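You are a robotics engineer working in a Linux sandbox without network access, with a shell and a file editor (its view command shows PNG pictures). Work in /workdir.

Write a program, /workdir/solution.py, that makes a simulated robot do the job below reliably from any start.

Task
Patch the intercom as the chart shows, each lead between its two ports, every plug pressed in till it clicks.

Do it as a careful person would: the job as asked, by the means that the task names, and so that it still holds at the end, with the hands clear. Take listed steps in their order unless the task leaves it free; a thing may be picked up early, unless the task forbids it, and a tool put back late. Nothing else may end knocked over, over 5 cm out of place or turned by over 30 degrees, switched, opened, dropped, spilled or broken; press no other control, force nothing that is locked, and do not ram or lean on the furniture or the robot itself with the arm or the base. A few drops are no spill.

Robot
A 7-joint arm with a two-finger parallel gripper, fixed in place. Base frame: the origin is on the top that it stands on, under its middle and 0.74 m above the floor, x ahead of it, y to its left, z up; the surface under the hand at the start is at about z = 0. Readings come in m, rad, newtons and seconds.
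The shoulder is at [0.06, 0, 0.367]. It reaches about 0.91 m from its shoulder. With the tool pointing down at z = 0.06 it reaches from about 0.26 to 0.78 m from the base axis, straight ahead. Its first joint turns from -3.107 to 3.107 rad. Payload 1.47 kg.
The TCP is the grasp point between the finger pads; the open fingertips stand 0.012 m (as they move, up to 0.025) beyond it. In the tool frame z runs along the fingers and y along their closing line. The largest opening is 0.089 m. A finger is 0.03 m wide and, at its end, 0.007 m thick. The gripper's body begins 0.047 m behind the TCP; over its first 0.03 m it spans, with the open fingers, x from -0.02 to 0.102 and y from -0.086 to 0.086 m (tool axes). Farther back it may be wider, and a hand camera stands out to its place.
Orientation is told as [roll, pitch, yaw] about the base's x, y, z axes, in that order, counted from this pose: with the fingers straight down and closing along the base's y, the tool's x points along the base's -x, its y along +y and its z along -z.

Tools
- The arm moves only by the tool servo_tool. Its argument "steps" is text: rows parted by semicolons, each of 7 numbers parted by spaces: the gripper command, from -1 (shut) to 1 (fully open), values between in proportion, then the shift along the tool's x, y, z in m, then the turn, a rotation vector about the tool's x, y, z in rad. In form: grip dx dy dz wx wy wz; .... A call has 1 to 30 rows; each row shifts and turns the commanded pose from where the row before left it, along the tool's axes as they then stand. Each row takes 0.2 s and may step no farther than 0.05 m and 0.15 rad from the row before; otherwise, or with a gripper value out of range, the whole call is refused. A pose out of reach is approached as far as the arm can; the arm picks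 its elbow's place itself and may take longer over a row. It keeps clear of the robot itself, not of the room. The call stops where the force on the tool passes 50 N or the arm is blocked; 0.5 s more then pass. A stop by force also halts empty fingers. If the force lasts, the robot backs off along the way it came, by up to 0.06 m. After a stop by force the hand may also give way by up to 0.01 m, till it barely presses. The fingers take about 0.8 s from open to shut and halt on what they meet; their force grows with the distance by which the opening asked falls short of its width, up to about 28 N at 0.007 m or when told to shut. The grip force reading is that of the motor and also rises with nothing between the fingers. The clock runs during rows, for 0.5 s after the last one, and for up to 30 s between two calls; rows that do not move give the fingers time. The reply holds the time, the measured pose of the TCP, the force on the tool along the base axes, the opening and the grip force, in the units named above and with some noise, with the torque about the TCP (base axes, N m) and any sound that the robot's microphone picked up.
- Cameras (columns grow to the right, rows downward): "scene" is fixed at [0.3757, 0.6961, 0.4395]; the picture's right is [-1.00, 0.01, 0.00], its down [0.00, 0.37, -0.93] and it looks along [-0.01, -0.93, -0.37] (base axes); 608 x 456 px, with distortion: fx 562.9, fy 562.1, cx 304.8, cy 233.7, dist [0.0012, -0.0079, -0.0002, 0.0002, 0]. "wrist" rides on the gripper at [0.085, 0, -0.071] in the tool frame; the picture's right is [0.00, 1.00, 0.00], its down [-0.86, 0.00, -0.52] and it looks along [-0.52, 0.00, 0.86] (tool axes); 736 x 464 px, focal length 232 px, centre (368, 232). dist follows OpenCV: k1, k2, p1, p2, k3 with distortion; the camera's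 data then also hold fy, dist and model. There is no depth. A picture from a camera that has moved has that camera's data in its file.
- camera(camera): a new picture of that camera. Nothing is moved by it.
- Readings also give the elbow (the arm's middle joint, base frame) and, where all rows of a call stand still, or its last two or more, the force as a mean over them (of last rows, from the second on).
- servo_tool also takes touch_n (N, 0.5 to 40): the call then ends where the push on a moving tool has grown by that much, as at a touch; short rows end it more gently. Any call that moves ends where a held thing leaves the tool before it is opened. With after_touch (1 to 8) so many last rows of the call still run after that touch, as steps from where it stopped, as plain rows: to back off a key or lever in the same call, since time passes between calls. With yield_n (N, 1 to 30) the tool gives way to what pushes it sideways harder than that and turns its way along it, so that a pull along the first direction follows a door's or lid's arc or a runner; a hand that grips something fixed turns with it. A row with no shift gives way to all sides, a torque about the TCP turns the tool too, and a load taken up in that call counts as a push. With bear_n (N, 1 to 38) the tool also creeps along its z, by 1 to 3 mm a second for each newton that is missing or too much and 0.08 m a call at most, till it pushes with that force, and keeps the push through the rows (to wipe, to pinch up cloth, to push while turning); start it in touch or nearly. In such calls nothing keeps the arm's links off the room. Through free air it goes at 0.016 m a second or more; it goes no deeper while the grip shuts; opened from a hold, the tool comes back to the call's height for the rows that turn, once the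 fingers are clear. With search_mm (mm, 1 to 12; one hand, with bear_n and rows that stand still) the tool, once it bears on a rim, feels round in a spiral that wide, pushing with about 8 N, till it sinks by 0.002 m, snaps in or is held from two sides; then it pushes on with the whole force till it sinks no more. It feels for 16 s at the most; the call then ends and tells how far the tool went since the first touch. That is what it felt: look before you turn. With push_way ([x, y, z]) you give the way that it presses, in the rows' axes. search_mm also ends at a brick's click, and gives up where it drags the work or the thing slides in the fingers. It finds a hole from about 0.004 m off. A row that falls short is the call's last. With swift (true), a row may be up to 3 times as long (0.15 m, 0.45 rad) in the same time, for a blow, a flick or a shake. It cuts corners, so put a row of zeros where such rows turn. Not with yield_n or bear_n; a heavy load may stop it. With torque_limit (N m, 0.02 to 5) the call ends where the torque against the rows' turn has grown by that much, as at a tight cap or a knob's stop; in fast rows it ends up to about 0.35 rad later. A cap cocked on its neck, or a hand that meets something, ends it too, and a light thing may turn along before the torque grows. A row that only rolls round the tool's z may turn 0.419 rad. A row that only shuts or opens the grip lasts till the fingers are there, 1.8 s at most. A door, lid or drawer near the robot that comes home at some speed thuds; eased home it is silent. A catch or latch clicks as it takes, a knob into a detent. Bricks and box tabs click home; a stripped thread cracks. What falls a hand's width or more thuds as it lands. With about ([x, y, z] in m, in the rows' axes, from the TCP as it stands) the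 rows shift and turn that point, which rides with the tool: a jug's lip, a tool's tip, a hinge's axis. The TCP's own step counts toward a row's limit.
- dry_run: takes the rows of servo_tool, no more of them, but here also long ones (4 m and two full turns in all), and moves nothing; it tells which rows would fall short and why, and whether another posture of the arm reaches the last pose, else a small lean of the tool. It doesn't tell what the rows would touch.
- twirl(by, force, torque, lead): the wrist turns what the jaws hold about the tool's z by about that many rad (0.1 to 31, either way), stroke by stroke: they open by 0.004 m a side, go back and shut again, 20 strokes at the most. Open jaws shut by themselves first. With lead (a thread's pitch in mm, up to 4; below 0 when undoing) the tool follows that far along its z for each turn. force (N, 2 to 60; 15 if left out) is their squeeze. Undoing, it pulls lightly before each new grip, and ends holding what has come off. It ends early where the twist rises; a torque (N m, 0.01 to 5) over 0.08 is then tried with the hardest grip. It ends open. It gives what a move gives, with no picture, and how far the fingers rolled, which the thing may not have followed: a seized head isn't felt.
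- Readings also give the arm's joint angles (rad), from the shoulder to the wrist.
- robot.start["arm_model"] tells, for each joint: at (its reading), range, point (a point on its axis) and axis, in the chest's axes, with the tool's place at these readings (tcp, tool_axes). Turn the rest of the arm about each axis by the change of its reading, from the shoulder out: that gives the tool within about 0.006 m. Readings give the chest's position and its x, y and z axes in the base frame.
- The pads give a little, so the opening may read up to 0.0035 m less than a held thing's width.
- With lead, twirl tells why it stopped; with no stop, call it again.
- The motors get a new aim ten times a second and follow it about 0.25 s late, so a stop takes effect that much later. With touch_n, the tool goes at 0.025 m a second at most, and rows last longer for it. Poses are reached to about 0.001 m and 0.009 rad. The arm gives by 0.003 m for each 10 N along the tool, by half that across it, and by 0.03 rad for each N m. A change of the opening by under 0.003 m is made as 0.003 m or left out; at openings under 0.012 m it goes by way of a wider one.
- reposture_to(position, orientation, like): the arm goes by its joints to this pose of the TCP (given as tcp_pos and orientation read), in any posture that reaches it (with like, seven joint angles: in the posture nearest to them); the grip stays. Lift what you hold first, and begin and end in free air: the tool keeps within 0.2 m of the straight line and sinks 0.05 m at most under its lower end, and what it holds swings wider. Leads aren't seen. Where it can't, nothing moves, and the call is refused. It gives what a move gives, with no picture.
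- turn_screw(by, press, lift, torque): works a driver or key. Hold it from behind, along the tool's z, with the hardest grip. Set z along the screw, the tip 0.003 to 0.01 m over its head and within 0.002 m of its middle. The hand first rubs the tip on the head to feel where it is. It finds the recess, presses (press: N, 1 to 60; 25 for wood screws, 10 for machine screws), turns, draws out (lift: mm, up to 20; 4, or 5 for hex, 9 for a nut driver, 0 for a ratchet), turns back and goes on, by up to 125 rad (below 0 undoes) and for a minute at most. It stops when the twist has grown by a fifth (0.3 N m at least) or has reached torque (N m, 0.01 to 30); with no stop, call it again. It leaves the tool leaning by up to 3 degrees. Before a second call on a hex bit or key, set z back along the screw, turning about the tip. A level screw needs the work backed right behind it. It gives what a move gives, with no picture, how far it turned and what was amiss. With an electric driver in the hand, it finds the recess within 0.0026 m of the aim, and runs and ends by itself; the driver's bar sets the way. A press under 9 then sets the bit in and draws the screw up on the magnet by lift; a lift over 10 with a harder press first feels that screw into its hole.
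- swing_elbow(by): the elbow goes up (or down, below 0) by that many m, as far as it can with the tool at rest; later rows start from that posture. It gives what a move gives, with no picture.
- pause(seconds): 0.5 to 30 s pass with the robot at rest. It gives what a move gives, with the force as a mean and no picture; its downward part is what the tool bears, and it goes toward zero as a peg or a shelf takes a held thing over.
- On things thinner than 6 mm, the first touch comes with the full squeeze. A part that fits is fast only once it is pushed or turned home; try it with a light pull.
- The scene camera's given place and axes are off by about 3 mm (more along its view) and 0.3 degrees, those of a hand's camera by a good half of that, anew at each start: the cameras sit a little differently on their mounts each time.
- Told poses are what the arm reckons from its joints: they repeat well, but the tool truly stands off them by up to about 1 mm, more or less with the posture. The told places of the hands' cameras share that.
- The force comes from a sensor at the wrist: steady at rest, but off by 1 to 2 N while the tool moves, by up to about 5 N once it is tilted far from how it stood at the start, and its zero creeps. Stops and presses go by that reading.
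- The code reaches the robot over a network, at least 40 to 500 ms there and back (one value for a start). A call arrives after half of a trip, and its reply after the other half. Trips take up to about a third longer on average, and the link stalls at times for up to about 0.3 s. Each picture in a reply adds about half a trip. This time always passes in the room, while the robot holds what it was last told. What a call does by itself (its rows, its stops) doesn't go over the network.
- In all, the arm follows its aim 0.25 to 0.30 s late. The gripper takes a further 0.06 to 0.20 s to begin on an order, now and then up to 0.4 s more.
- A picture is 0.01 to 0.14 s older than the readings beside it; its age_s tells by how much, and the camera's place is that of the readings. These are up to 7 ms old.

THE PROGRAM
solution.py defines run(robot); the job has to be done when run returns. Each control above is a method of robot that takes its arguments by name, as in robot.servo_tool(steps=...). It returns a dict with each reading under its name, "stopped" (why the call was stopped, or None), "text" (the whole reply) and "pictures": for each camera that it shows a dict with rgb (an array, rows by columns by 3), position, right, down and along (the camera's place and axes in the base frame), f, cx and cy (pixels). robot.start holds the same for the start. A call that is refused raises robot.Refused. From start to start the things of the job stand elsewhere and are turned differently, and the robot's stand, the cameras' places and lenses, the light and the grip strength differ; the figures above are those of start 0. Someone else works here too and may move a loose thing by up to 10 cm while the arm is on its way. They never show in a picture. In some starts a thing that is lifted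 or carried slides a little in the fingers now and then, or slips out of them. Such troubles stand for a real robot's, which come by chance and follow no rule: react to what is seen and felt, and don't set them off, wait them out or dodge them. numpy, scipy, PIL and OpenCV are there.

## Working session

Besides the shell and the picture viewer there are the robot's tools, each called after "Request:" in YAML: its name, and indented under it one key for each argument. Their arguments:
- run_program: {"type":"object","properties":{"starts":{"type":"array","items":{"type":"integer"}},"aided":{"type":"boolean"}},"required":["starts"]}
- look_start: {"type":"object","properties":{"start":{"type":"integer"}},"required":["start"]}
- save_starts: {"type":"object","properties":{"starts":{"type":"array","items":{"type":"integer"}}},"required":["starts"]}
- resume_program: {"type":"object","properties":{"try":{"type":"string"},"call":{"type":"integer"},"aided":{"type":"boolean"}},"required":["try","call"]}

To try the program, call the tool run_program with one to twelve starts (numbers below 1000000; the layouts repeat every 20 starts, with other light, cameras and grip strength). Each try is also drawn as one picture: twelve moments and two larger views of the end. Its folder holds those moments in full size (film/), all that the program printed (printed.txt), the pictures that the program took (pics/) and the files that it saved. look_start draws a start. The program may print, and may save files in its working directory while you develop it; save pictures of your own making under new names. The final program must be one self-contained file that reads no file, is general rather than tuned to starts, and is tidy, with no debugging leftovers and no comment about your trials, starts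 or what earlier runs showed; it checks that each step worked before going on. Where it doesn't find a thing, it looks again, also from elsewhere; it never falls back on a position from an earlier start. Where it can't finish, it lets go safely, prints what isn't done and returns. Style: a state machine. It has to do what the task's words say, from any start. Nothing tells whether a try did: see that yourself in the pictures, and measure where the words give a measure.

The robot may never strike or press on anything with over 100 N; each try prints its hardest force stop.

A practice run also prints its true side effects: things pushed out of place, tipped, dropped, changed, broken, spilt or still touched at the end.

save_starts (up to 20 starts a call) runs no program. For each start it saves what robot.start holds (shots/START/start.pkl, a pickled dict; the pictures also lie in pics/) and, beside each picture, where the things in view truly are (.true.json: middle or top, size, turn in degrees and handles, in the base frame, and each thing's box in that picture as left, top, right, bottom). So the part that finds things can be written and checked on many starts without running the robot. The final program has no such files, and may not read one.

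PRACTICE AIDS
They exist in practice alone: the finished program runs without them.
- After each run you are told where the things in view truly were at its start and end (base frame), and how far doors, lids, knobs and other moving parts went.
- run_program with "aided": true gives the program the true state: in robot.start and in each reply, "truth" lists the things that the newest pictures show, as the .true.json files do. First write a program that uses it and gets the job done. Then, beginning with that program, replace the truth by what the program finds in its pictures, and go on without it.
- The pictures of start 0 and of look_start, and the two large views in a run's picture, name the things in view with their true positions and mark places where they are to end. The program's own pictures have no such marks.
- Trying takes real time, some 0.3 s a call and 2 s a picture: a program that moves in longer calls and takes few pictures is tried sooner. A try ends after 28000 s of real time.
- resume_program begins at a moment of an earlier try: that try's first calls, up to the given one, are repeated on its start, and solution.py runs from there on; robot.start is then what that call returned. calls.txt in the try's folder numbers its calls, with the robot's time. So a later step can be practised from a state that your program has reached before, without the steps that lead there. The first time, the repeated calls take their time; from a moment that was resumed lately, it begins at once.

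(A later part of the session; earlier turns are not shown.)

```bash
cd /workdir; cat src/d_site.py src/h_moves.py
```

```text
# -------------------------------------------------------------------------------- the two port boxes

ROW_SPACING = 0.14
PORT_OFFSETS = np.array([0.10, 0.05, 0.0, -0.05, -0.10])


class Box(Block):
    """A port box. Its x points away from the robot, its y along the row of ports to the left."""

    def __init__(self, pose, name):
        depth, self.height = {"room": (0.09, 0.030), "exchange": (0.10, 0.055)}[name]
        super().__init__([pose[0], pose[1], self.height / 2], turn(pose[2] * UP), [depth / 2, 0.135, self.height / 2])
        self.pose, self.name = np.array(pose, float), name
        self.ports = self.point([[0, y, self.height / 2] for y in PORT_OFFSETS])

    def lid(self, view, image, cell, reach):
        """The top as seen from above, far side up, `reach` (along x, y) either way from its middle."""
        size = tuple(2 * int(round(r / cell)) + 1 for r in reach[::-1])
        corner = self.point([reach[0], reach[1], self.height / 2])
        return view.flatten(image, corner, -cell * self.axes[:, 1], -cell * self.axes[:, 0], size)


def placed(poses, points):
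    """Points given in a frame on the table, for each row (x, y, yaw) of poses of that frame."""
    c, s = np.cos(poses[:, 2:3]), np.sin(poses[:, 2:3])
    x, y, z = np.asarray(points, float).T
    return np.stack([poses[:, :1] + c * x - s * y, poses[:, 1:2] + s * x + c * y, z + 0 * c], -1)


def find_boxes(views):
    """Rough poses of the pale box and the dark one behind it, told by the row of holes, or None."""
    cell, size, corner = 0.003, (380, 560), np.array([-0.3, -0.84, 0.03])
    plane = (corner, cell * heading(0), cell * heading(np.pi / 2), size)
    levels = [np.log(view.grey + 8) for view in views]
    seen = np.array([view.flatten(view.clear, *plane) > 0.99 for view in views])
    flat = np.array([view.flatten(level, *plane) for view, level in zip(views, levels)])
    dips = np.array([cv2.morphologyEx(image, cv2.MORPH_BLACKHAT, np.ones((7, 7))) for image in flat])
    share = (seen / np.maximum(seen.sum(0), 1)).astype(np.float32)
    dip = cv2.GaussianBlur((np.minimum(dips, 0.9) * share).sum(0), (0, 0), 1.0)
    level = cv2.blur((flat * share).sum(0), (11, 11))

    yaws, scores = np.radians(np.arange(-120, 121, 2)), []
    for yaw in yaws:
        def moved(image, deep, offsets):
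            shifts = [-(deep * heading(yaw) + along * heading(yaw + np.pi / 2))[:2] / cell for along in offsets]
            return np.array([cv2.warpAffine(image, np.column_stack([np.eye(2), shift]), size) for shift in shifts])

        row = moved(dip, 0, PORT_OFFSETS)
        labels = moved(dip, -0.02, PORT_OFFSETS).mean(0)
        blank = moved(dip, 0, PORT_OFFSETS[1:] + 0.025).mean(0) + moved(dip, 0.02, PORT_OFFSETS[1:]).mean(0)
        darker = level - moved(level, ROW_SPACING, PORT_OFFSETS[1:4]).mean(0)
        scores.append(row.mean(0) + row.min(0) + np.minimum(labels, 0.2) - blank + 0.2 * np.clip(darker, -1, 0.7))
    scores, peaks = np.array(scores), []
    for _ in range(8):
        peaks.append(np.unravel_index(np.argmax(scores), scores.shape))
        scores[tuple(slice(max(i - 4, 0), i + 5) for i in peaks[-1])] = -np.inf

    around = np.array([[0, 0], [.002, .003], [-.002, -.003], [.002, -.003], [-.002, .003],
                       [.009, 0], [-.008, 0], [0, .011], [0, -.011], [.008, .008], [.008, -.008]])
    spots = np.array([[dx, y + dy, 0.03] for y in PORT_OFFSETS for dx, dy in around])

    def holes(poses):
        points, total, count = placed(poses, spots), 0, 0
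        for view, level in zip(views, levels):
            value = view.sample(level, points).reshape(len(poses), 5, -1)
            seen = view.sample(view.clear, points).reshape(len(poses), 5, -1).min(-1) > 0.99
            contrast = (value[..., 5:].mean(-1) + value[..., 5:].min(-1)) / 2 - value[..., :5].mean(-1)
            total, count = total + seen * np.clip(contrast, 0, 1.2), count + seen
        contrast = total / np.maximum(count, 1)
        return (contrast.mean(-1) + contrast.min(-1)) / 2

    fits = [best_of(holes, [corner[0] + col * cell, corner[1] + row * cell, yaws[k]], [.002, .002, .015], 5)
            for k, row, col in peaks]
    pose, contrast = max(fits, key=lambda fit: fit[1])
    if contrast < 0.3:
        return None
    return [Box(pose, "room"), Box(pose + ROW_SPACING * heading(pose[2]), "exchange")]


def sight_holes(view, box):
    """Pixels at which the view shows the box's holes, by port."""
    cell, reach, search = 0.0004, (0.016, 0.12), 15
    x, y = np.meshgrid(np.arange(-25, 26) * cell, np.arange(-20, 21) * cell)
    hole = ramp(0.0063 - np.abs(x), cell) * ramp(0.0044 - np.abs(y), cell)
    rim = ramp(0.0071 - np.abs(x), cell) * ramp(0.0052 - np.abs(y), cell) - hole
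    drawn = 1 - hole - 0.45 * rim if box.name == "room" else rim - 0.1 * hole
    drawn = cv2.GaussianBlur(drawn.astype(np.float32), (0, 0), 2.0)
    lid, clear = (box.lid(view, image, cell, reach) for image in (view.grey, view.clear))
    likeness = cv2.copyMakeBorder(cv2.matchTemplate(lid, drawn, cv2.TM_CCOEFF_NORMED), 20, 20, 25, 25, cv2.BORDER_CONSTANT)
    found = {}
    for port, offset in enumerate(PORT_OFFSETS):
        top, left = round(reach[0] / cell) - search, round((reach[1] - offset) / cell) - search
        window = likeness[top:top + 2 * search + 1, left:left + 2 * search + 1]
        row, col = np.unravel_index(np.argmax(window), window.shape)
        inside = 0 < row < 2 * search and 0 < col < 2 * search
        if inside and window[row, col] > 0.6 and clear[top + row, left + col] > 0.99:
            down, right = (np.array([row, col]) - search) + [
                (b - a) / (2 * (2 * m - a - b) + 1e-9) for a, m, b in (window[row - 1:row + 2, col], window[row, col - 1:col + 2])]
            found[port] = view.project(box.point([-down * cell, offset - right * cell, box.height / 2]))[0]
    return found


def survey_boxes(views, boxes):
    """Fits both boxes and the camera's seat on its mount to the holes; None if they do not tally."""
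    names, mount = [box.name for box in boxes], np.zeros(6)
    for _ in range(2):
        sights = [(view, b, port, pixel) for view in views for b, box in enumerate(boxes)
                  for port, pixel in sight_holes(view, box).items()]
        if len({(b, port) for _, b, port, _ in sights}) < 10:
            return None
        start = np.concatenate([mount] + [box.pose for box in boxes])

        def misses(values):
            fitted = [Box(pose, name) for pose, name in zip(values[6:].reshape(2, 3), names)]
            for view in views:
                view.remount(values[:6])
            pixels = [(view.project(fitted[b].ports[port])[0] - pixel) / 0.3 for view, b, port, pixel in sights]
            return np.concatenate(pixels + [values[:3] / 0.002, values[3:6] / 0.004])

        fit = least_squares(misses, start, loss="soft_l1", x_scale=0.001)
        mount, boxes = fit.x[:6], [Box(pose, name) for pose, name in zip(fit.x[6:].reshape(2, 3), names)]
        if np.median(np.abs(misses(fit.x))) > 2.5:
            return None
    return boxes, mount


# --------------------------------------------------------------------------------------- the chart

CHART_LEAN = np.radians(30)
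CHART_ROWS = 0.201 - 0.0445 * np.arange(5)
CHART_PLUGS = (0.124, -0.058)
CHART_LABELS = {"exchange": 0.164, "room": -0.094}


def on_chart(left, up):
    """A point of the chart's face, in a frame at the middle of its lower edge."""
    return [up * np.sin(CHART_LEAN), left, up * np.cos(CHART_LEAN)]


CHART_MARKS = np.array([on_chart(left, up) for up in CHART_ROWS for left in CHART_PLUGS])


def chart_match(views, poses):
    """How well the plugs drawn on a chart at each pose fall on colour, and their borders beside it."""
    inner = [on_chart(left, up) for left in (-.006, .006) for up in (-.004, .004)]
    outer = [on_chart(left, up) for left, up in ((0, .013), (0, -.013), (.014, .007), (-.014, -.007))]
    points = placed(poses, (CHART_MARKS[:, None] + (inner + outer)).reshape(-1, 3))
    face = placed(poses * [0, 0, 1], [[-np.cos(CHART_LEAN), 0, np.sin(CHART_LEAN)]])
    total, count = 0, 0
    for view in views:
        colour = view.sample(view.coloured, points).reshape(len(poses), -1, 2, 4).mean(-1)
        facing = np.clip((unit(view.position - points[:, ::8]) * face).sum(-1) / 0.6, 0, 1) ** 2
        seen = facing * view.sample(view.clear, points[:, ::8])
        total, count = total + (seen * (colour[..., 0] - colour[..., 1])).sum(1), count + seen.sum(1)
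    return total / np.maximum(count, 7)


def find_chart(views, exchange):
    """Pose (x, y, yaw) of the chart behind the exchange, or None."""
    tries = grid(np.arange(0.03, 0.26, 0.008), np.arange(-0.3, 0.3, 0.016), np.radians(np.arange(-32, 33, 4)))
    poses = np.column_stack([exchange.point(tries * [1, 1, 0])[:, :2], exchange.pose[2] + tries[:, 2]])
    middles = placed(poses, CHART_MARKS)
    rough = sum(view.sample(cv2.blur(view.coloured, (7, 7)), middles).sum(1) for view in views)
    pose, match = best_of(lambda rows: chart_match(views, rows), poses[np.argsort(-rough)[:200]], [.005, .005, .03])
    return pose if match > 0.45 else None


def glyph(view, middle, right, up, size):
    """The character printed round `middle`, cut out and brought to one height; None if not plain."""
    cell, pixels = size / 32, 52
    plane = (middle + (up - right) * cell * pixels / 2, right * cell, -up * cell, (pixels, pixels))
    if view.flatten(view.clear * (1 - view.coloured), *plane)[8:-8, 10:-10].min() < 0.5:
        return None
    patch = view.flatten(view.grey, *plane)
    ink = np.abs(patch - np.median(patch))
    full = np.percentile(ink[8:-8, 10:-10], 96)
    labels, count = ndimage.label(ink > 0.5 * full)
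    if full < 12 or not count:
        return None
    mark = labels == 1 + np.argmax(np.bincount(labels[8:-8, 10:-10].ravel(), minlength=count + 1)[1:])
    rows, cols = np.nonzero(mark)
    height = np.ptp(rows) + 1
    if not 26 <= height <= 39 or np.ptp(cols) > 40:
        return None
    scale = 24 / height
    move = [[scale, 0, 16 - scale * (cols.min() + cols.max()) / 2], [0, scale, 16 - scale * (rows.min() + rows.max()) / 2]]
    shape = cv2.GaussianBlur(cv2.warpAffine(mark.astype(np.float32), np.array(move), (33, 33)), (0, 0), 1.0)
    return unit((shape - shape.mean()).ravel())


def read_chart(views, pose, boxes):
    """For each colour the port in either box whose label the chart gives; None if in doubt."""
    marks = placed(pose[None], CHART_MARKS)
    strength = np.array([sum(view.sample(view.colour[name], marks) for view in views).reshape(5, -1).sum(1)
                         for name in COLOURS])
    _, row_of = linear_sum_assignment(-strength)
    if (strength.argmax(0)[row_of] != np.arange(5)).any():
        return None
    axes = turn(pose[2] * UP)

    def mean_glyph(*place):
        shapes = [shape for shape in (glyph(view, *place) for view in views) if shape is not None]
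        return unit(np.mean(shapes, 0)) if shapes else np.zeros(33 * 33)

    wiring = {name: [] for name in COLOURS}
    for box in boxes:
        labels = [mean_glyph(port - 0.022 * box.axes[:, 0], -box.axes[:, 1], box.axes[:, 0], 0.017) for port in box.ports]
        places = placed(pose[None], [on_chart(CHART_LABELS[box.name], up + 0.007) for up in CHART_ROWS])[0]
        written = [mean_glyph(place, -axes[:, 1], axes @ on_chart(0, 1), 0.026) for place in places]
        likeness = np.array(written) @ np.array(labels).T
        rows, ports = linear_sum_assignment(-likeness)
        if likeness[rows, ports].min() < 0.7 or (likeness.argmax(1) != ports).any():
            return None
        for name, row in zip(COLOURS, row_of):
            wiring[name].append(int(ports[row]))
    return wiring


# ---------------------------------------------------------------------------------- moving and looking

SNAG_FORCE = 5


class Pilot:
    """Takes the hand about the site and takes pictures there."""

    def __init__(self, robot):
        self.arm = Arm(robot)
        self.site = Site(self.arm.chain)
        self.mount, self.white = np.zeros(6), None
        self.views = collections.deque(maxlen=8)

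    def picture(self):
        view = self.arm.picture()
        view.remount(self.mount)
        if self.white is not None:
            view.sort_colours(self.white)
            if self.arm.grip > -1:
                self.views.append(view)
        return view

    def straighten(self, cloud):
        """Brings the elbow back on top, where it has wandered and the hand has room to sway."""
        arm, site = self.arm, self.site
        good, angles = site.reachable(*stacked([arm.aim]), 0.01)
        if good[0] and 0.35 < np.abs(angles[0] - arm.angles).max() < 4 and site.swing_is_clear([arm.angles, angles[0]], cloud, None):
            arm.reposture(arm.aim, angles[0])

    def climb(self, height):
        """Straight up to a height; where a cable holds the hand, it gives way toward the pull and tries again."""
        arm = self.arm
        for _ in range(4):
            if height - arm.aim[0][2] < 0.003 or arm.follow([at_height(arm.aim, height)], touch_n=SNAG_FORCE):
                return True
            aside = arm.aim[0] + 0.025 * unit(arm.force * [1, 1, 0]), arm.aim[1]
            if not arm.felt_something():
                break
            if self.site.clearance(*stacked([aside]), hand_cloud(LOOKING_OPENING))[0] > 0:
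                arm.follow([aside], touch_n=SNAG_FORCE)
        return False

    def travel(self, goal, style=USUAL):
        """Takes the empty hand up out of the cables and by the joints to a pose; true if it got there."""
        arm = self.arm
        levels = self.site.levels(arm.aim, hand_cloud(LOOKING_OPENING), LOOPS)
        if len(levels) and levels[0] > arm.aim[0][2]:
            self.climb(levels[0] + 0.01)
        plan = self.site.swing(arm.angles, goal, style, LOOPS) or self.site.swing(arm.angles, goal, style, CABLES)
        if plan is None or not arm.swing(*plan):
            return False
        return np.linalg.norm(arm.aim[0] - goal[0]) < 0.004 or arm.follow([goal], step=0.02)

    def lift(self, cloud, tug):
        """Raises what has just been grasped, at first with a force of up to `tug`, and turns the hand upright; true if it did."""
        arm, site = self.arm, self.site
        if not arm.shift(0.015 * UP, step=0.005, touch_n=tug):
            return False
        lowest = max([arm.aim[0][2] + 0.015] + [height for axes in (arm.aim[1], pointing_down(yaw_of(arm.aim[1])))
                                               for height in site.levels((arm.aim[0], axes), cloud)[:1]])
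        for more in (0.005, 0.03, 0.06, 0.1):
            if not arm.follow([at_height(arm.aim, lowest + more)], touch_n=SNAG_FORCE):
                return False
            postures = site.righting(arm.angles, cloud)
            if postures:
                for posture in postures[:-1]:
                    if not arm.swing([posture]) and arm.felt_something():
                        return False
                return arm.swing(postures[-1:])
        return False

    def carry(self, way, goal, cloud):
        """Takes what is held slowly along a way and down to a pose; true if it got there."""
        arm = self.arm
        for first in range(0, len(way), 14):
            if not arm.follow(way[first:first + 14], touch_n=SNAG_FORCE):
                return False
            self.straighten(cloud)
        return arm.follow([goal], touch_n=SNAG_FORCE)

    def retreat(self, way):
        """Goes back to the beginning of a way from where the hand has stopped on it."""
        arm = self.arm
        here = np.argmin([np.linalg.norm(position - arm.position) + 0.1 * np.linalg.norm(turn_between(axes, arm.axes)) for position, axes in way])
        arm.follow(way[:max(here, 1)][::-1], touch_n=2 * SNAG_FORCE)

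    def look(self, target, distance, half_size, **wishes):
        """A picture of a target from the best place that the hand gets to, or None."""
        for goal in itertools.islice(self.site.viewpoints(target, distance, half_size, self.arm.aim, **wishes), 12):
            if self.travel(goal):
                return self.picture()
        return None

    def look_round(self, target, count, earlier=(), half_size=0.035):
        """Close pictures of a target from different sides."""
        views = []
        for _ in range(count):
            view = self.look(target, 0.22, half_size, earlier=[view.position for view in [*earlier, *views]])
            views += [view] * (view is not None)
        return views

    def overview(self, bearings):
        """Pictures of the table from high up all round the robot."""
        arm = self.arm
        for angle in np.radians(sorted(bearings, reverse=bool(arm.position[1] > 0))):
            if self.travel((arm.chain.foot + 0.40 * heading(angle) + 0.36 * UP, pointing_down(angle, -0.35))):
                yield self.picture()
```

```bash
cd /workdir; cat src/g_plans.py; cat dev/seg.py dev/lg.py
```

```text
# -------------------------------------------------------------------------------------------- plans

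GRIP_PIVOT = (-0.010, 0.017)
SEATED_GAP = 0.0015
UPRIGHT_SLANTS = (0.04, 0.1, 0.16, 0.22, 0.28, 0.34)
WALL_BITE = 0.010
ROLL_PLAY = 0.16


class Grasp:
    """A way to take hold: the tool's pose and the opening on the way there.

    On a plug that can then be stood up, `grip` is the grip to expect, and `flat` the pose at which a shallow one is
    deepened against the table. On a cable, the plug is `trailing` far off, along the way `toward`."""

    def __init__(self, position, axes, opening, grip=None):
        self.pose, self.opening, self.grip = (position, axes), opening, grip
        self.plug = self.style = self.flat = self.toward = None
        self.trailing = 0.0
        self.near = position - 0.035 * axes[:, 2], axes
        self.hover = self.near[0] + 0.03 * UP, axes


def feasible(site, grasps, spare=0.08, styles=STYLES):
    """Whether the hand can come down to each grasp and rise from it again; notes in which style of posture."""
    positions, tools = stacked(grasp.pose for grasp in grasps)
    good = np.ones(len(grasps), bool)
    for opening in {grasp.opening for grasp in grasps}:
        for back, up in ((0, 0), (0.015, 0), (0.035, 0), (0.035, 0.03), (0.035, 0.08), (0, 0.04), (0, 0.09)):
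            rows = np.flatnonzero(good & [grasp.opening == opening for grasp in grasps])
            if len(rows):
                good[rows] = site.clearance(positions[rows] - back * tools[rows, :, 2] + up * UP, tools[rows], hand_cloud(opening)) >= 0
    for style in styles:
        rows = np.flatnonzero(good & [grasp.style is None for grasp in grasps])
        for back, up in ((0, 0), (0.035, 0.03), (0, 0.1)):
            if len(rows):
                rows = rows[site.reachable(positions[rows] - back * tools[rows, :, 2] + up * UP, tools[rows], spare, style)[0]]
        for row in rows:
            grasps[row].style = style
    return np.array([grasp.style is not None for grasp in grasps])


def practicable(site, options):
    """The cheapest of the (cost, grasp) options that are feasible."""
    options, found = sorted(options, key=lambda option: option[0]), []
    for first in range(0, len(options), 100):
        if len(found) < 60:
            chunk = options[first:first + 100]
            found += itertools.compress(chunk, feasible(site, [grasp for _, grasp in chunk]))
    return found


def in_the_way(grasp, own, others):
    """The cost of the points of leads that would be under a finger or caught between the two."""
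    count = 0
    for points, free, weight in ((own, 0.007, 1), (others, 0, 2)):
        x, y, z = ((points - grasp.pose[0]) @ grasp.pose[1]).T
        count += weight * np.sum((np.abs(x) < FINGER_HALF_WIDTH + 0.002) & (z < FINGER_REACH + 0.002) & (z > -0.04)
                                 & (np.abs(y) < grasp.opening / 2 + 0.008) & (np.abs(y) >= free))
    return min(0.1 * count, 1.5) + 0.004 * count


def split(found, colour, plug):
    """The points of a lead, without those of the plug, and the points of all other leads."""
    others = np.vstack([points for name, points in found.items() if name != colour])
    return found[colour][plug.block.distance(found[colour]) > 0.005], others[plug.block.distance(others) > 0.001]


def slanted_grasp(plug, face, slant, opening=0.03, skew=0.0):
    """The grasp from behind a plug with the camera over one of its four faces, no deeper than the table allows.

    The fingers square up a skew and a little roll as they shut."""
    back = plug.axes[:, 1 - face % 2] * (1 if face < 2 else -1)
    if abs(plug.nose[2]) < 0.9:
        back = turn(np.clip(np.arctan2(np.cross(plug.nose, back)[2], back[2]), -ROLL_PLAY, ROLL_PLAY) * plug.nose) @ back
    grip, axes = Grip(GRIP_PIVOT, slant, face % 2 == 0), tool_axes(turn(skew * back) @ plug.nose, back, slant)
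    position = plug.middle - axes @ grip.plug().middle
    tips = position + grid((-FINGER_HALF_WIDTH, FINGER_HALF_WIDTH), (-opening / 2 - 0.007, opening / 2 + 0.007), [FINGER_REACH]) @ axes.T
    lift = np.clip((0.0007 - tips[:, 2].min()) / max(back[2], 0.1), 0, 0.0072)
    grasp = Grasp(position + lift * back, axes, opening, grip.moved(-lift * back @ axes))
    if lift > 0.0022:
        level = tool_axes(unit(plug.nose * [1, 1, 0]), UP, slant)
        grasp.flat = np.array([*plug.middle[:2], BODY_HALF[int(grip.wide)]]) - level @ grip.plug().middle, level
    return grasp


def plug_grasps(site, plug, own, others):
    """Grasps after which the plug can be stood up, each with its cost."""
    slants = [0.55, 0.7, 0.85, 1.0] + [0.04, 0.2] * bool(plug.nose[2] < -0.9)
    manners = {(0.03, 0): 0, (0.024, 0): 0.25, (0.03, -0.17): 0.35, (0.03, 0.17): 0.35}
    options = []
    for face, slant, manner in itertools.product(range(4), slants, manners):
        grasp = slanted_grasp(plug, face, slant, *manner)
        sideways, down = abs(grasp.pose[1][2, 1]), -grasp.pose[1][2, 2]
        if down > 0.45 and sideways < 0.75:
            options.append((abs(slant - 0.75) + 4 * max(slant - 0.9, 0) + sideways + 0.2 * (face % 2) + manners[manner]
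                            + 0.3 * (grasp.flat is not None) + in_the_way(grasp, own, others), grasp))
    return [(cost, grasp) for cost, grasp in practicable(site, options)
            if grasp.flat is None or feasible(site, [Grasp(grasp.flat[0] + 0.001 * UP, grasp.flat[1], 0.016)], styles=[grasp.style])[0]]


def pinches(site, point, along, depth, opening, manners):
    """Grasps from above across something long, with the fingertips `depth` under a point of it if there is room.

    A manner is the hand's lean along that thing, its skew and its tilt to the side; each grasp comes with a cost."""
    ground = max([0] + [box.height for box in site.boxes if box.distance(point * [1, 1, 0] + box.height * UP) < 0.004])
    for yaw, (lean, skew, tilt) in itertools.product(bearing(along) + np.array([0, np.pi]), manners):
        axes = pointing_down(yaw + skew, lean) @ turn([tilt, 0, 0])
        corner = axes @ [np.sign(lean) * (FINGER_HALF_WIDTH - 0.005), 0, FINGER_REACH]
        floor = ground + 0.0006 + abs(axes[2, 1]) * (opening / 2 + 0.007)
        grasp = Grasp(np.array([*point[:2], max(point[2] - depth, floor) + 0.005 * abs(np.sin(lean))]) - corner, axes, opening)
        yield 1 + axes[2, 2] + 0.5 * abs(skew) + abs(tilt) + 0.05 * abs(site.chain.roll(*grasp.pose)), grasp


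def shifting_grasps(site, colour, plug, found):
    """Grasps on a plug, or else on its cable, that serve to move it; each with its cost."""
    own, others = split(found, colour, plug)
    leans, options = (0, -0.3, 0.3, -0.55, 0.55), []
    for dearer, depth, opening in ((0, 0.006, 0.03), (0.25, 0.006, 0.024), (0.3, 0.0015, 0.027)) if abs(plug.nose[2]) < 0.9 else ():
        options += [(cost + dearer, grasp) for cost, grasp in pinches(site, plug.middle, plug.nose, depth, opening, grid(leans, [0], (0, -0.3, 0.3)))]
    manners = np.vstack([grid(leans, [0], [0]), grid((-0.55, 0.55), (-0.6, 0.6), [0])])
    for point, length, way in along_cable(plug, own):
        piece, aloft = own[np.linalg.norm(own - point, axis=1) < 0.011], bool(point[2] > 0.02)
        if len(piece) > 5 and 0.01 < length < 0.21 and all(block.distance(point) > 0.05 for block in site.seated_blocks(colour)):
            spread, ways = np.linalg.eigh(np.cov(piece.T))
            along = ways[:, 2] * np.copysign(1, ways[:, 2] @ way)
            for cost, grasp in pinches(site, piece.mean(0), along, 0.007 + 0.004 * aloft, 0.018 + 0.008 * aloft, manners):
                if spread[2] > 2.5 * spread[1] and abs(along @ grasp.pose[1][:, 2]) < 0.72:
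                    grasp.toward, grasp.trailing = along, length
                    options.append((cost + 0.8 + 9 * abs(length - 0.02), grasp))
    return practicable(site, [(cost + in_the_way(grasp, own, others), grasp) for cost, grasp in options])


def unplugging_grasps(site, key):
    """Grasps on the plug that is home in a port."""
    grips = [Grip(GRIP_PIVOT, 0, wide) for wide in (True, False)]
    return practicable(site, [(slant, Grasp(*seating_pose(site, key, grip.at(slant), yaw), 0.024))
                              for grip in grips for slant, yaw in seatings(site, key, grip)])


def resting_places(site, views, now, port, tail, length, reach):
    """Plugs as they could lie on open table and be easy to grasp, the handiest first.

    They head away from `tail`, where the cable comes from: about `length` from it and at most `reach`."""
    polar = grid(np.arange(0.2, 0.62, 0.025), np.arange(-2.0, 2.0, 0.07))
    spots = site.chain.foot + polar[:, :1] * np.array([heading(angle) for angle in polar[:, 1]]) + BODY_HALF[1] * UP
    solid = site.boxes + STAND + site.chart_blocks() + [Block(site.between_boxes(), site.boxes[0].axes, [0.1, 0.135, 1])]
    kept = np.all([block.distance(spots * [1, 1, 0] + min(block.middle[2], 0.1) * UP) > 0.05 for block in solid], 0)
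    kept &= (np.linalg.norm(spots - tail, axis=1) < reach) & (np.linalg.norm(spots - port, axis=1) < 0.5)
    spots, options = spots[kept], []
    for spot, radius, crowded in zip(spots, polar[kept, 0], busy(views, site, spots, 0.045)):
        cost = 0.6 * np.linalg.norm(spot - now.middle) + 0.4 * np.linalg.norm(spot - port) + 0.3 * crowded
        cost += 1.5 * max(length - np.linalg.norm(spot - tail), 0) + 1.5 * max(0.3 - radius, 0)
        for bend in (0, -0.35, 0.35, -0.7, 0.7, -1.1, 1.1, -1.57, 1.57):
            yaw = bearing(spot - tail) + bend
            options.append((cost + 0.2 * bend ** 2 + 0.04 * abs(wrap(yaw - bearing(now.nose))), spot, yaw))
    options.sort(key=lambda option: option[0])
    for first in range(0, min(len(options), 900), 30):
        plugs = [Plug(spot - BODY_MIDDLE * axes[:, 2], axes) for _, spot, yaw in options[first:first + 30]
                 for axes in map(lying_axes, yaw + np.array([0, -0.3, 0.3]))]
        good = feasible(site, [slanted_grasp(plug, 0, 0.85) for plug in plugs], 0.12).reshape(-1, 3).all(1)
        yield from itertools.compress(plugs[::3], good)


def laying_pose(held, place):
    """The tool's pose at which a held plug is just over the table at a place, and as level as it can be."""
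    forward = np.sign(held.nose[0]) if abs(held.nose[0]) > 0.3 else 1
    axes = pointing_down(bearing(forward * place.nose), forward * np.clip(np.arccos(held.nose[2]) - np.pi / 2, -0.7, 0.5))
    lowest = (cloud_with(held)[0] @ axes[2]).min()
    return at_height((place.middle - axes @ held.middle, axes), 0.001 - lowest)


def seated_plug(site, key):
    box = site.boxes[key[0]]
    return Plug(box.ports[key[1]] + SEATED_GAP * UP, np.column_stack([box.axes[:, 1], box.axes[:, 0], -UP]))


def seating_pose(site, key, grip, yaw):
    """The tool's pose at which the held plug is home in a port."""
    axes = pointing_down(yaw, grip.slant)
    return seated_plug(site, key).origin - axes @ grip.plug().origin, axes


def seatings(site, key, grip, slants=UPRIGHT_SLANTS):
    """The (slant, yaw) at which the hand can bring a plug home in a port, the most upright first."""
    yaws = site.boxes[key[0]].pose[2] + np.array([0, np.pi]) + (0 if grip.wide else np.pi / 2)
    options = list(itertools.product(slants, yaws))
    positions, tools = stacked(seating_pose(site, key, grip.at(slant), yaw) for slant, yaw in options)
    good = np.all([site.clearance(positions + up * UP, tools, hand_cloud(0.024)) >= 0 for up in (0, 0.03, 0.07)], 0)
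    for up in (-0.006, 0.04, 0.12):
        good &= site.reachable(positions + up * UP, tools, 0.03)[0]
    return list(itertools.compress(options, good))


def hindered(site, key):
    """Whether a plug in the port across from this one would leave the hand too few ways to it."""
    grip, beset = Grip(GRIP_PIVOT, 0, True), copy.copy(site)
    beset.seated = {(1 - key[0], key[1]): None}
    return len(seatings(beset, key, grip)) < min(len(seatings(site, key, grip)), 2)


class Pivot:
    """A place on a box's wall against which the hand turns the plug in its fingers."""

    def __init__(self, spot, inward, lean):
        self.spot, self.inward, self.axes = spot, inward, pointing_down(bearing(inward), lean)

    def pose(self, grip, press):
        """The tool's pose with the nose's lip `press` beyond the wall."""
        return self.spot + press * self.inward - self.axes @ grip.lip(), self.axes

    def slant_felt(self, grip, position, axes):
        """The plug's slant, if its lip touches the wall with the tool at this pose."""
        slants = np.linspace(-0.4, 1.4, 91)
        beyond = [(position + axes @ grip.at(slant).lip() - self.spot) @ self.inward for slant in slants]
        return float(np.interp(0, beyond, slants))


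def pivots(site, views, grip, goal, start, key, anchor, failed):
    """Places at which the plug can be turned to the goal slant, the handiest first."""
    roll, port, options = site.chain.roll, site.boxes[key[0]].ports[key[1]], []
    final = roll(*stacked(seating_pose(site, key, grip.at(goal), yaw) for _, yaw in seatings(site, key, grip, [goal])))
    for box in site.boxes:
        for axis, side, lean in itertools.product((0, 1), (-1, 1), {0, max(goal - 0.04, 0)}):
            outward, reach = side * box.axes[:, axis], box.half[1 - axis] - 0.015
            inner = axis == 0 and outward @ (site.between_boxes() - box.middle) > 0
            for along in np.linspace(-reach, reach, 2 * int(reach / 0.015) + 1):
                spot = box.middle + box.half[axis] * outward + along * box.axes[:, 1 - axis] + (box.half[2] - WALL_BITE) * UP
                place = Pivot(spot, -outward, lean)
                turning = abs(roll(spot, place.axes) - roll(*start)) + np.abs(final - roll(spot, place.axes)).min()
                if anchor is None or np.linalg.norm(spot - anchor) < TETHER - 0.03:
                    options.append((0.2 * inner + np.linalg.norm(spot - port) + np.linalg.norm(spot - start[0]) + 0.05 * turning
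                                    + 0.3 * sum(np.linalg.norm(spot - other) < 0.035 for other in failed) - 0.1 * lean, place))
    edges = np.array([place.spot + (WALL_BITE + 0.001) * UP for _, place in options])
    order = np.argsort([cost for cost, _ in options] + 0.2 * busy(views, site, edges, 0.02))
    for chunk in np.array_split(order, 1 + len(order) // 15):
        places = [options[index][1] for index in chunk]
        tools, good = np.array([place.axes for place in places]), np.ones(len(places), bool)
        for slant, press, up in ((grip.slant, -0.01, 0), (grip.slant, -0.01, 0.05), (grip.slant, -0.01, 0.11),
                                 ((grip.slant + goal) / 2, 0.003, 0.002), (goal, 0.004, 0), (goal, -0.008, 0.05)):
            positions = np.array([place.pose(grip.at(slant), press)[0] for place in places]) + up * UP
            good &= site.clearance(positions, tools, cloud_with(grip.at(slant).plug()) if press < 0 else hand_cloud(0.016)) >= 0
            good &= site.reachable(positions, tools, 0.06)[0]
        yield from itertools.compress(places, good)


import sys,re
# seg.py RUN : attempts with call ranges and pics
import glob
d=glob.glob(f'/workdir/runs/{sys.argv[1]}')[0]; out=[]
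S=dict(FIND_PLUG='f',GRASP='g',MOVE_LEAD='m',STAND_UP='s',BRING='b',PRESS='p',SWEEP='w',SHOVE='V',RELEASE='R',PUT_DOWN='d',INSPECT='I')
for l in open(d+'/log.txt'):
    m=re.match(r'== (\w+) (\w+) \((\d), (\d)\) call (\d+)',l)
    if m:
        if m[1]=='FIND_PLUG': out.append([m[2][0].upper()+m[3],int(m[5]),'',None])
        if out: out[-1][2]+=S.get(m[1],'' if m[1]=='CHOOSE' else '?')
    m=re.match(r'\s+pic (\d+)',l)
    if m and out and out[-1][3] is None: out[-1][3]=int(m[1])
print(' '.join(f'{a}@{b}/p{d}:{c}' for a,b,c,d in out if len(sys.argv)>2 or c!='fgssbwpR'))
import sys,re,glob
# lg.py run from_call to_call [v]
d=glob.glob(f'/workdir/runs/{sys.argv[1]}')[0]; a=int(sys.argv[2]) if len(sys.argv)>2 else 0; b=int(sys.argv[3]) if len(sys.argv)>3 else 1e9; v=len(sys.argv)>4
call=0; out=''; nr=0; pics=[]
for l in open(d+'/log.txt'):
    l=l.rstrip(); m=re.search(r'#(\d+) ',l) or re.search(r' call (\d+)',l)
    if m: call=int(m.group(1))
    if not a<=call<=b: continue
    l=re.sub(r'np\.float\d\d|array|, dtype=float32','',l); l=re.sub(r'\s+',' ',l).replace('[ ','[').replace(' ]',']')
    l=l.replace('the force on the tool changed by as much as was asked','TOUCH').replace('stopped in row','row').replace('it sank and bears again, or is held from two sides','SANK').replace("'touch_n': ",'T').replace('servo_ ','')
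    l=re.sub(r'; the? ?c?o?m?m?.*?( snap| thud| click|$)',r'\1',l)
    if 'no route' in l: nr+=1; last=l; continue
    if nr: print('  ',last,'x',nr); nr=0
    if l.startswith(' pic'): 
        pics.append(l[5:8]); continue
    if l.startswith('== CHOOSE'): continue
    if l.startswith(' #') and not v and not ('row' in l or 'thud' in l): continue
    print((('['+','.join(pics)+']') if pics else '')+l[:230]); pics=[]
```

```bash
cd /workdir; cat src/f_plugs.py
```

```text
# ------------------------------------------------------------------------------------ plugs and cables

NOSE_LENGTH = 0.014
BODY_MIDDLE = -0.0125
BODY_HALF = np.array([0.008, 0.007, 0.0125])
CABLE_RADIUS = 0.0022
PIVOT_BEHIND, PIVOT_ABOVE = 0.019, 0.003


class Plug:
    """A plug's pose: the origin is where its nose leaves the body, z along the nose, x across the wide side."""

    def __init__(self, origin, axes):
        self.origin, self.axes, self.nose = origin, axes, axes[:, 2]
        self.middle, self.tip = origin + BODY_MIDDLE * self.nose, origin + NOSE_LENGTH * self.nose
        self.block = Block(origin - 0.0105 * self.nose, axes, [0.008, 0.007, 0.0245])

    def carried(self, position, axes):
        """The plug that is at this pose in a tool frame."""
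        return Plug(position + axes @ self.origin, axes @ self.axes)


class Grip:
    """How a plug sits in the fingers: the point (x, z) of the tool about which it turns, its slant off the fingers,
    and whether the fingers span its wide side."""

    def __init__(self, pivot, slant, wide):
        self.pivot, self.slant, self.wide = np.asarray(pivot, float), slant, wide

    def plug(self):
        """The plug in the tool frame."""
        back, side, nose = turn([0, self.slant, 0]).T
        origin = np.array([self.pivot[0], 0, self.pivot[1]]) + PIVOT_BEHIND * nose - PIVOT_ABOVE * back
        return Plug(origin, np.column_stack([side, -back, nose] if self.wide else [back, side, nose]))

    def at(self, slant):
        return Grip(self.pivot, slant, self.wide)

    def lip(self):
        """The edge of the nose's tip on the camera's side, in the tool frame."""
        return self.plug().tip + (0.004 if self.wide else 0.0058) * turn([0, self.slant, 0])[:, 0]

    def moved(self, by):
        """The grip with the plug shifted by a vector of the tool frame."""
        return Grip(self.pivot + by[::2], self.slant, self.wide)

    def slid(self, along):
        return self.moved(along * self.plug().nose)


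def cloud_with(held):
    """The hand's points and margins together with those of a plug in it."""
    points, margins = hand_cloud(0.016)
    return np.vstack([points, held.block.corners()]), np.append(margins, np.zeros(8))


def nose_axes(yaw, rise, roll):
    """Axes of plugs whose noses head toward `yaw`; with no rise and no roll they lie on a wide face."""
    lying = np.array([[0, 0, 1.0], [1, 0, 0], [0, 1, 0]])
    return Rotation.from_euler("ZYX", np.column_stack([yaw, -rise, roll])).as_matrix() @ lying


def lying_axes(yaw):
    return nose_axes([yaw], np.zeros(1), [0])[0]


class Patch:
    """The pixels of a view round a spot: their rays, how far they are of one colour, and what they count for."""

    def __init__(self, view, colour, spot, cell, visible):
        sight = unit(spot - view.position)
        across = unit(np.cross(sight, view.axes[:, 0]))
        disc = grid(*[np.arange(-0.034, 0.0341, cell)] * 2)
        points = spot + disc[np.linalg.norm(disc, axis=1) < 0.034] @ np.array([across, np.cross(sight, across)])
        value, coloured = (view.sample(image, points[None])[0] for image in (view.colour[colour], view.coloured))
        weight = visible(view, points) * (1 - (coloured - value))
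        kept = weight > 0.05
        self.camera, self.rays = view.position, unit(points[kept] - view.position).astype(np.float32)
        self.value, self.weight = value[kept], weight[kept].astype(np.float32)
        self.area, self.blur = (100 * cell) ** 2, float(max(cell, 2.0 * view.project(spot)[1] / view.f))

    def cover(self, middles, axes):
        """For each pose of a plug, how far its coloured parts and its bare nose cover each pixel."""
        offset = self.camera - (middles - BODY_MIDDLE * axes[:, :, 2])
        ways = axes.transpose(2, 0, 1)
        way, moment = ((rows.astype(np.float32) @ self.rays.T) for rows in (ways, np.cross(ways, offset)))
        (x, y, z), slope = np.abs(way), 1 / np.sqrt(1.0001 - way ** 2)

        def part(width, height, back, front, rounding):
            middle, half = (back + front) / 2, (front - back) / 2 - rounding
            width, height = width - rounding, height - rounding
            gaps = (np.abs(moment[0] + middle * way[1]) - height * z - half * y,
                    np.abs(moment[1] - middle * way[0]) - width * z - half * x,
                    np.abs(moment[2]) - width * y - height * x)
            return ramp(rounding - np.maximum.reduce([gap * scale for gap, scale in zip(gaps, slope)]), self.blur)

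        body = part(0.008, 0.007, -0.025, 0, 0.002)
        tail = np.maximum(part(0.0036, 0.0036, -0.035, -0.02, 0.0036), part(0.002, 0.002, -0.041, -0.02, 0.002))
        nose = part(0.0058, 0.004, 0, 0.014, 0.0005)
        nose = nose * np.where((offset * ways[2]).sum(1)[:, None] > 0, np.float32(1), 1 - body)
        return np.maximum(body, tail) * (1 - nose), nose

    def gain(self, middles, axes):
        """How much better a plug at each pose explains the pixels than none does, in square centimetres."""
        coloured, nose = self.cover(middles, axes)
        return (coloured @ (self.weight * (2 * self.value - 1)) - 0.5 * nose @ (self.weight * self.value)) * self.area

    def misses(self, plug):
        return (self.cover(plug.middle[None], plug.axes[None])[0][0] - self.value) * np.sqrt(self.weight)

    def support(self, plug):
        """The area of the plug that is in sight, and the gain from it."""
        pose = plug.middle[None], plug.axes[None]
        return self.cover(*pose)[0][0] @ self.weight * self.area, self.gain(*pose)[0]


def refined(misses, start, steps):
    """Least squares from `start` over the values that have a step; the cost and the values."""
    moves = np.diag(steps)[np.flatnonzero(steps)]
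    fit = least_squares(lambda change: misses(start + (change - 10) @ moves).astype(float), np.full(len(moves), 10.0),
                        diff_step=0.01, max_nfev=15)
    return fit.cost, start + (fit.x - 10) @ moves


def plug_spots(views, colour, site):
    """Points at which the views show something of this colour as thick as a plug, the likeliest first."""
    depths = [cv2.distanceTransform(np.uint8(view.colour[colour] * view.clear > 0.5), cv2.DIST_L2, 5) for view in views]
    lifts, trials, lows = np.arange(0.007, 0.09, 0.003), [], []
    for view, depth in zip(views, depths):
        pixels = np.argwhere((depth > 1.9) & (depth >= cv2.dilate(depth, np.ones((7, 7)))))[:, ::-1]
        rays = unit(view.rays(pixels))
        reach = site.first_hit(view.position, rays)
        thick = depth[pixels[:, 1], pixels[:, 0]] / view.f * reach * (rays @ view.axes[:, 2])
        kept = (rays[:, 2] < -0.2) & (thick > 0.004)
        kept &= np.all([block.entry(view.position, rays) > reach for block in site.chart_blocks()[:1] + site.seated_blocks(colour)], 0)
        along = reach[kept, None] + lifts / rays[kept, 2:]
        trials.append((view.position + along[..., None] * rays[kept, None]).reshape(-1, 3))
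        lows.append(np.tile(lifts, kept.sum()))
    points, score = np.vstack(trials), -3.0 * np.concatenate(lows)
    if not len(points):
        return []
    for view, depth in zip(views, depths):
        own, any_colour, clear, thick = (view.pick(image, points) for image in (view.colour[colour], view.coloured, view.clear, depth))
        thick = thick * view.project(points)[1] / view.f
        known = clear * (1 - (any_colour - own)) * (1 - site.hidden(view.position, points, 0.008))
        score += known * (np.clip(thick / 0.003 - 1.1, -1.1, 1.2) - 2 * ramp(thick - 0.013, 0.004))
    for block in site.seated_blocks(colour):
        score[block.distance(points) < 0.006] = -1
    spots = []
    while len(spots) < 5 and score.max() > 0.15:
        spots.append(points[np.argmax(score)])
        score[np.linalg.norm(points - spots[-1], axis=1) < 0.014] = -1
    return spots


def fit_plug(views, colour, spot, site, taken):
    """The plug round a spot whose outline suits the views best, or None; `taken` are blocks of other plugs."""
    outline = np.vstack([grid(*[(-h, h) for h in BODY_HALF]), grid((-.0058, .0058), (-.004, .004), [0.0265])])
    hollows = np.vstack([box.ports for box in site.boxes]) - 0.007 * UP

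    def visible(view, points):
        rays = unit(points - view.position)
        free = np.all([np.isinf(block.entry(view.position, rays)) for block in taken], 0)
        return view.pick(view.clear, points) * free * ~site.hidden(view.position, points, 0.012)

    def sunk(middles, axes):
        points = middles[:, None] + outline @ axes.transpose(0, 2, 1)
        height = np.minimum.reduce([points[..., 2]] + [box.distance(points) for box in site.boxes])
        tips = middles + (NOSE_LENGTH - BODY_MIDDLE) * axes[:, :, 2]
        in_port = np.linalg.norm(tips[:, None] - hollows, axis=-1).min(1) < 0.007
        height[in_port & (axes[:, 2, 2] < -0.9), 8:] = 0
        return np.maximum(-height - 0.0005, 0)

    def score(rows):
        middles, axes = rows[:, :3], nose_axes(*rows[:, 3:].T)
        return sum(patch.gain(middles, axes) for patch in rough) - 150 * sunk(middles, axes).sum(1)

    def plug_at(row):
        axes = nose_axes(*row[3:, None])[0]
        return Plug(row[:3] - BODY_MIDDLE * axes[:, 2], axes)

    def misses(row):
        plug = plug_at(row)
        return np.concatenate([patch.misses(plug) for patch in fine] + [3000 * sunk(plug.middle[None], plug.axes[None])[0]])

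    rough = [Patch(view, colour, spot, 0.002, visible) for view in views]
    turns = grid(np.radians(np.arange(0, 360, 20)), np.radians([-85, -65, -45, -20, 0, 25, 55]), np.radians([0, 45]))
    guess, gain = best_of(score, np.hstack([np.tile(spot, (len(turns), 1)), turns]), [.003, .003, .002, .2, .2, .3], 7, 150)
    if gain < 4:
        return None
    fine = [Patch(view, colour, guess[:3], 0.0009, visible) for view in views]
    fits = [refined(misses, guess + [0, 0, 0, 0, 0, roll], [.001, .001, .001, .05, .05, .1]) for roll in (0, np.pi / 2)]
    if abs(guess[4]) < 0.3 and guess[2] < 0.013:
        cost, row = refined(misses, np.array([*guess[:2], BODY_HALF[1], guess[3], 0, 0]), [.001, .001, 0, .05, 0, 0])
        fits.append((cost - 6 * len(views), row))
    plug = plug_at(min(fits, key=lambda fit: fit[0])[1])
    areas, gains = np.array([patch.support(plug) for patch in fine]).T
    plug.info = areas, gains
    return plug if (areas > 2.5).sum() >= 2 and gains.sum() > 0.62 * areas.sum() else None


def find_plugs(views, colour, site, near):
    """The loose plugs of this colour that the views show round a point."""
    plugs, taken = [], site.seated_blocks(colour)
    for spot in plug_spots(views, colour, site):
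        if len(taken) < 2 and np.linalg.norm(spot - near) < 0.08 and all(block.distance(spot) > 0.003 for block in taken):
            plug = fit_plug(views, colour, spot, site, taken)
            if plug:
                plugs.append(plug)
                taken.append(plug.block)
    return plugs


def fit_held(view, colour, grips):
    """The one of the grips at which a view shows the held plug's colour end at its nose; None if it shows no such edge."""
    contrast = []
    for grip in grips:
        face = grid([BODY_HALF[int(grip.wide)]], (-0.003, 0, 0.003), np.arange(-0.0055, 0.006, 0.001))
        points = view.tcp + (grip.plug().origin + face @ turn([0, grip.slant, 0]).T) @ view.tool.T
        contrast.append(-2 * np.mean(view.sample(view.colour[colour], points[None])[0] * np.sign(face[:, 2])))
    return grips[np.argmax(contrast)] if max(contrast) > 0.4 else None


def shift_seen(views, colour, plug, site, ways):
    """How far along the given ways the views show the plug from where it should be; None if it is not there."""
    def visible(view, points):
        return view.pick(view.clear, points) * ~site.hidden(view.position, points, 0.012)

    def moved(amounts):
        return Plug(plug.origin + amounts @ ways, plug.axes)

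    patches = [Patch(view, colour, plug.middle, 0.0009, visible) for view in views]
    _, amounts = refined(lambda row: np.concatenate([patch.misses(moved(row)) for patch in patches] + [row / 0.003]),
                         np.zeros(len(ways)), [0.001] * len(ways))
    area, gain = np.sum([patch.support(moved(amounts)) for patch in patches], 0)
    return amounts if gain >= 0.4 * area else None


def clutter(views, site, plugs, around, reach, top):
    """By colour, the points round a place at which the views show leads besides the given plugs.

    What a pixel shows is put as low as the views allow, so that their rays do not meet in empty air."""
    steps = np.arange(-reach, reach, 0.003)
    points = around * [1, 1, 0] + grid(steps, steps, np.arange(0.002, top, 0.003))
    for view in views:
        empty = view.pick(view.clear * (cv2.dilate(view.coloured, np.ones((3, 3))) < 0.45), points) > 0
        empty[empty] = ~site.hidden(view.position, points[empty], 0.002)
        points = points[~empty]
    points = points[np.all([block.distance(points) > 0 for block in site.opaque()], 0) &
                    np.all([block.distance(points) > 0.008 for block in site.chart_blocks()[:1]], 0)]
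    shown = np.array([[view.pick(cv2.dilate(view.colour[name], np.ones((3, 3))), points) > 0.45 for name in COLOURS] for view in views])
    shown &= np.array([(view.pick(view.clear, points) > 0) & ~site.hidden(view.position, points, 0.002) for view in views])[:, None]
    lift = np.minimum.reduce([points[:, 2]] + [box.distance(points) for box in site.boxes])
    fresh, label = [np.ones(view.grey.shape, np.uint8) for view in views], np.full(len(points), -1)
    for view, image in zip(views, fresh):
        for plug in plugs:
            cv2.fillConvexPoly(image, cv2.convexHull(view.project(plug.block.corners())[0].astype(np.int32)), 0)
    screened = (lift < 0.0045) & np.any([plug.block.distance(points) < 0.01 for plug in plugs], 0)
    for low, high in ((0, 0.0045), (0.0045, 0.015), (0.015, 0.03), (0.03, top)):
        votes = sum(seen * view.pick(image, points) for seen, view, image in zip(shown, views, fresh))
        found = (lift > low) & (lift <= high) & (votes.max(0) >= 2 - screened)
        label[found] = votes.argmax(0)[found]
        for view, image in zip(views, fresh):
            for pixel in np.round(view.project(points[found])[0]).astype(int).tolist():
                cv2.circle(image, pixel, 3, 0, -1)
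    return {name: points[label == index] for index, name in enumerate(COLOURS)}


def along_cable(plug, points):
    """Points spaced along a plug's cable, each with the length of cable up to the plug and the way there."""
    nodes = np.vstack([plug.origin - 0.035 * plug.nose, points[np.unique(np.round(points / 0.011), axis=0, return_index=True)[1]]])
    gaps = np.linalg.norm(nodes[:, None] - nodes, axis=-1)
    costs, before = dijkstra(gaps + 30 * np.maximum(gaps - 0.018, 0), indices=0, return_predecessors=True)
    lengths = np.zeros(len(nodes))
    for index in np.argsort(costs)[1:]:
        lengths[index] = lengths[before[index]] + gaps[index, before[index]]
        yield nodes[index], lengths[index], nodes[before[index]] - nodes[index]


def busy(views, site, points, width):
    """How much of any lead shows round each point in the latest view that sees it; one half where none does."""
    found = np.full(len(points), 0.5)
    for view in views:
        distance = cv2.distanceTransform(np.uint8(view.coloured < 0.5), cv2.DIST_L2, 3)
        seen = (view.pick(view.clear, points) > 0) & ~site.hidden(view.position, points, 0.004)
        apart = view.pick(distance, points) * view.project(points)[1] / view.f
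        found[seen] = np.clip(1 - apart / width, 0, 1)[seen]
    return found
```

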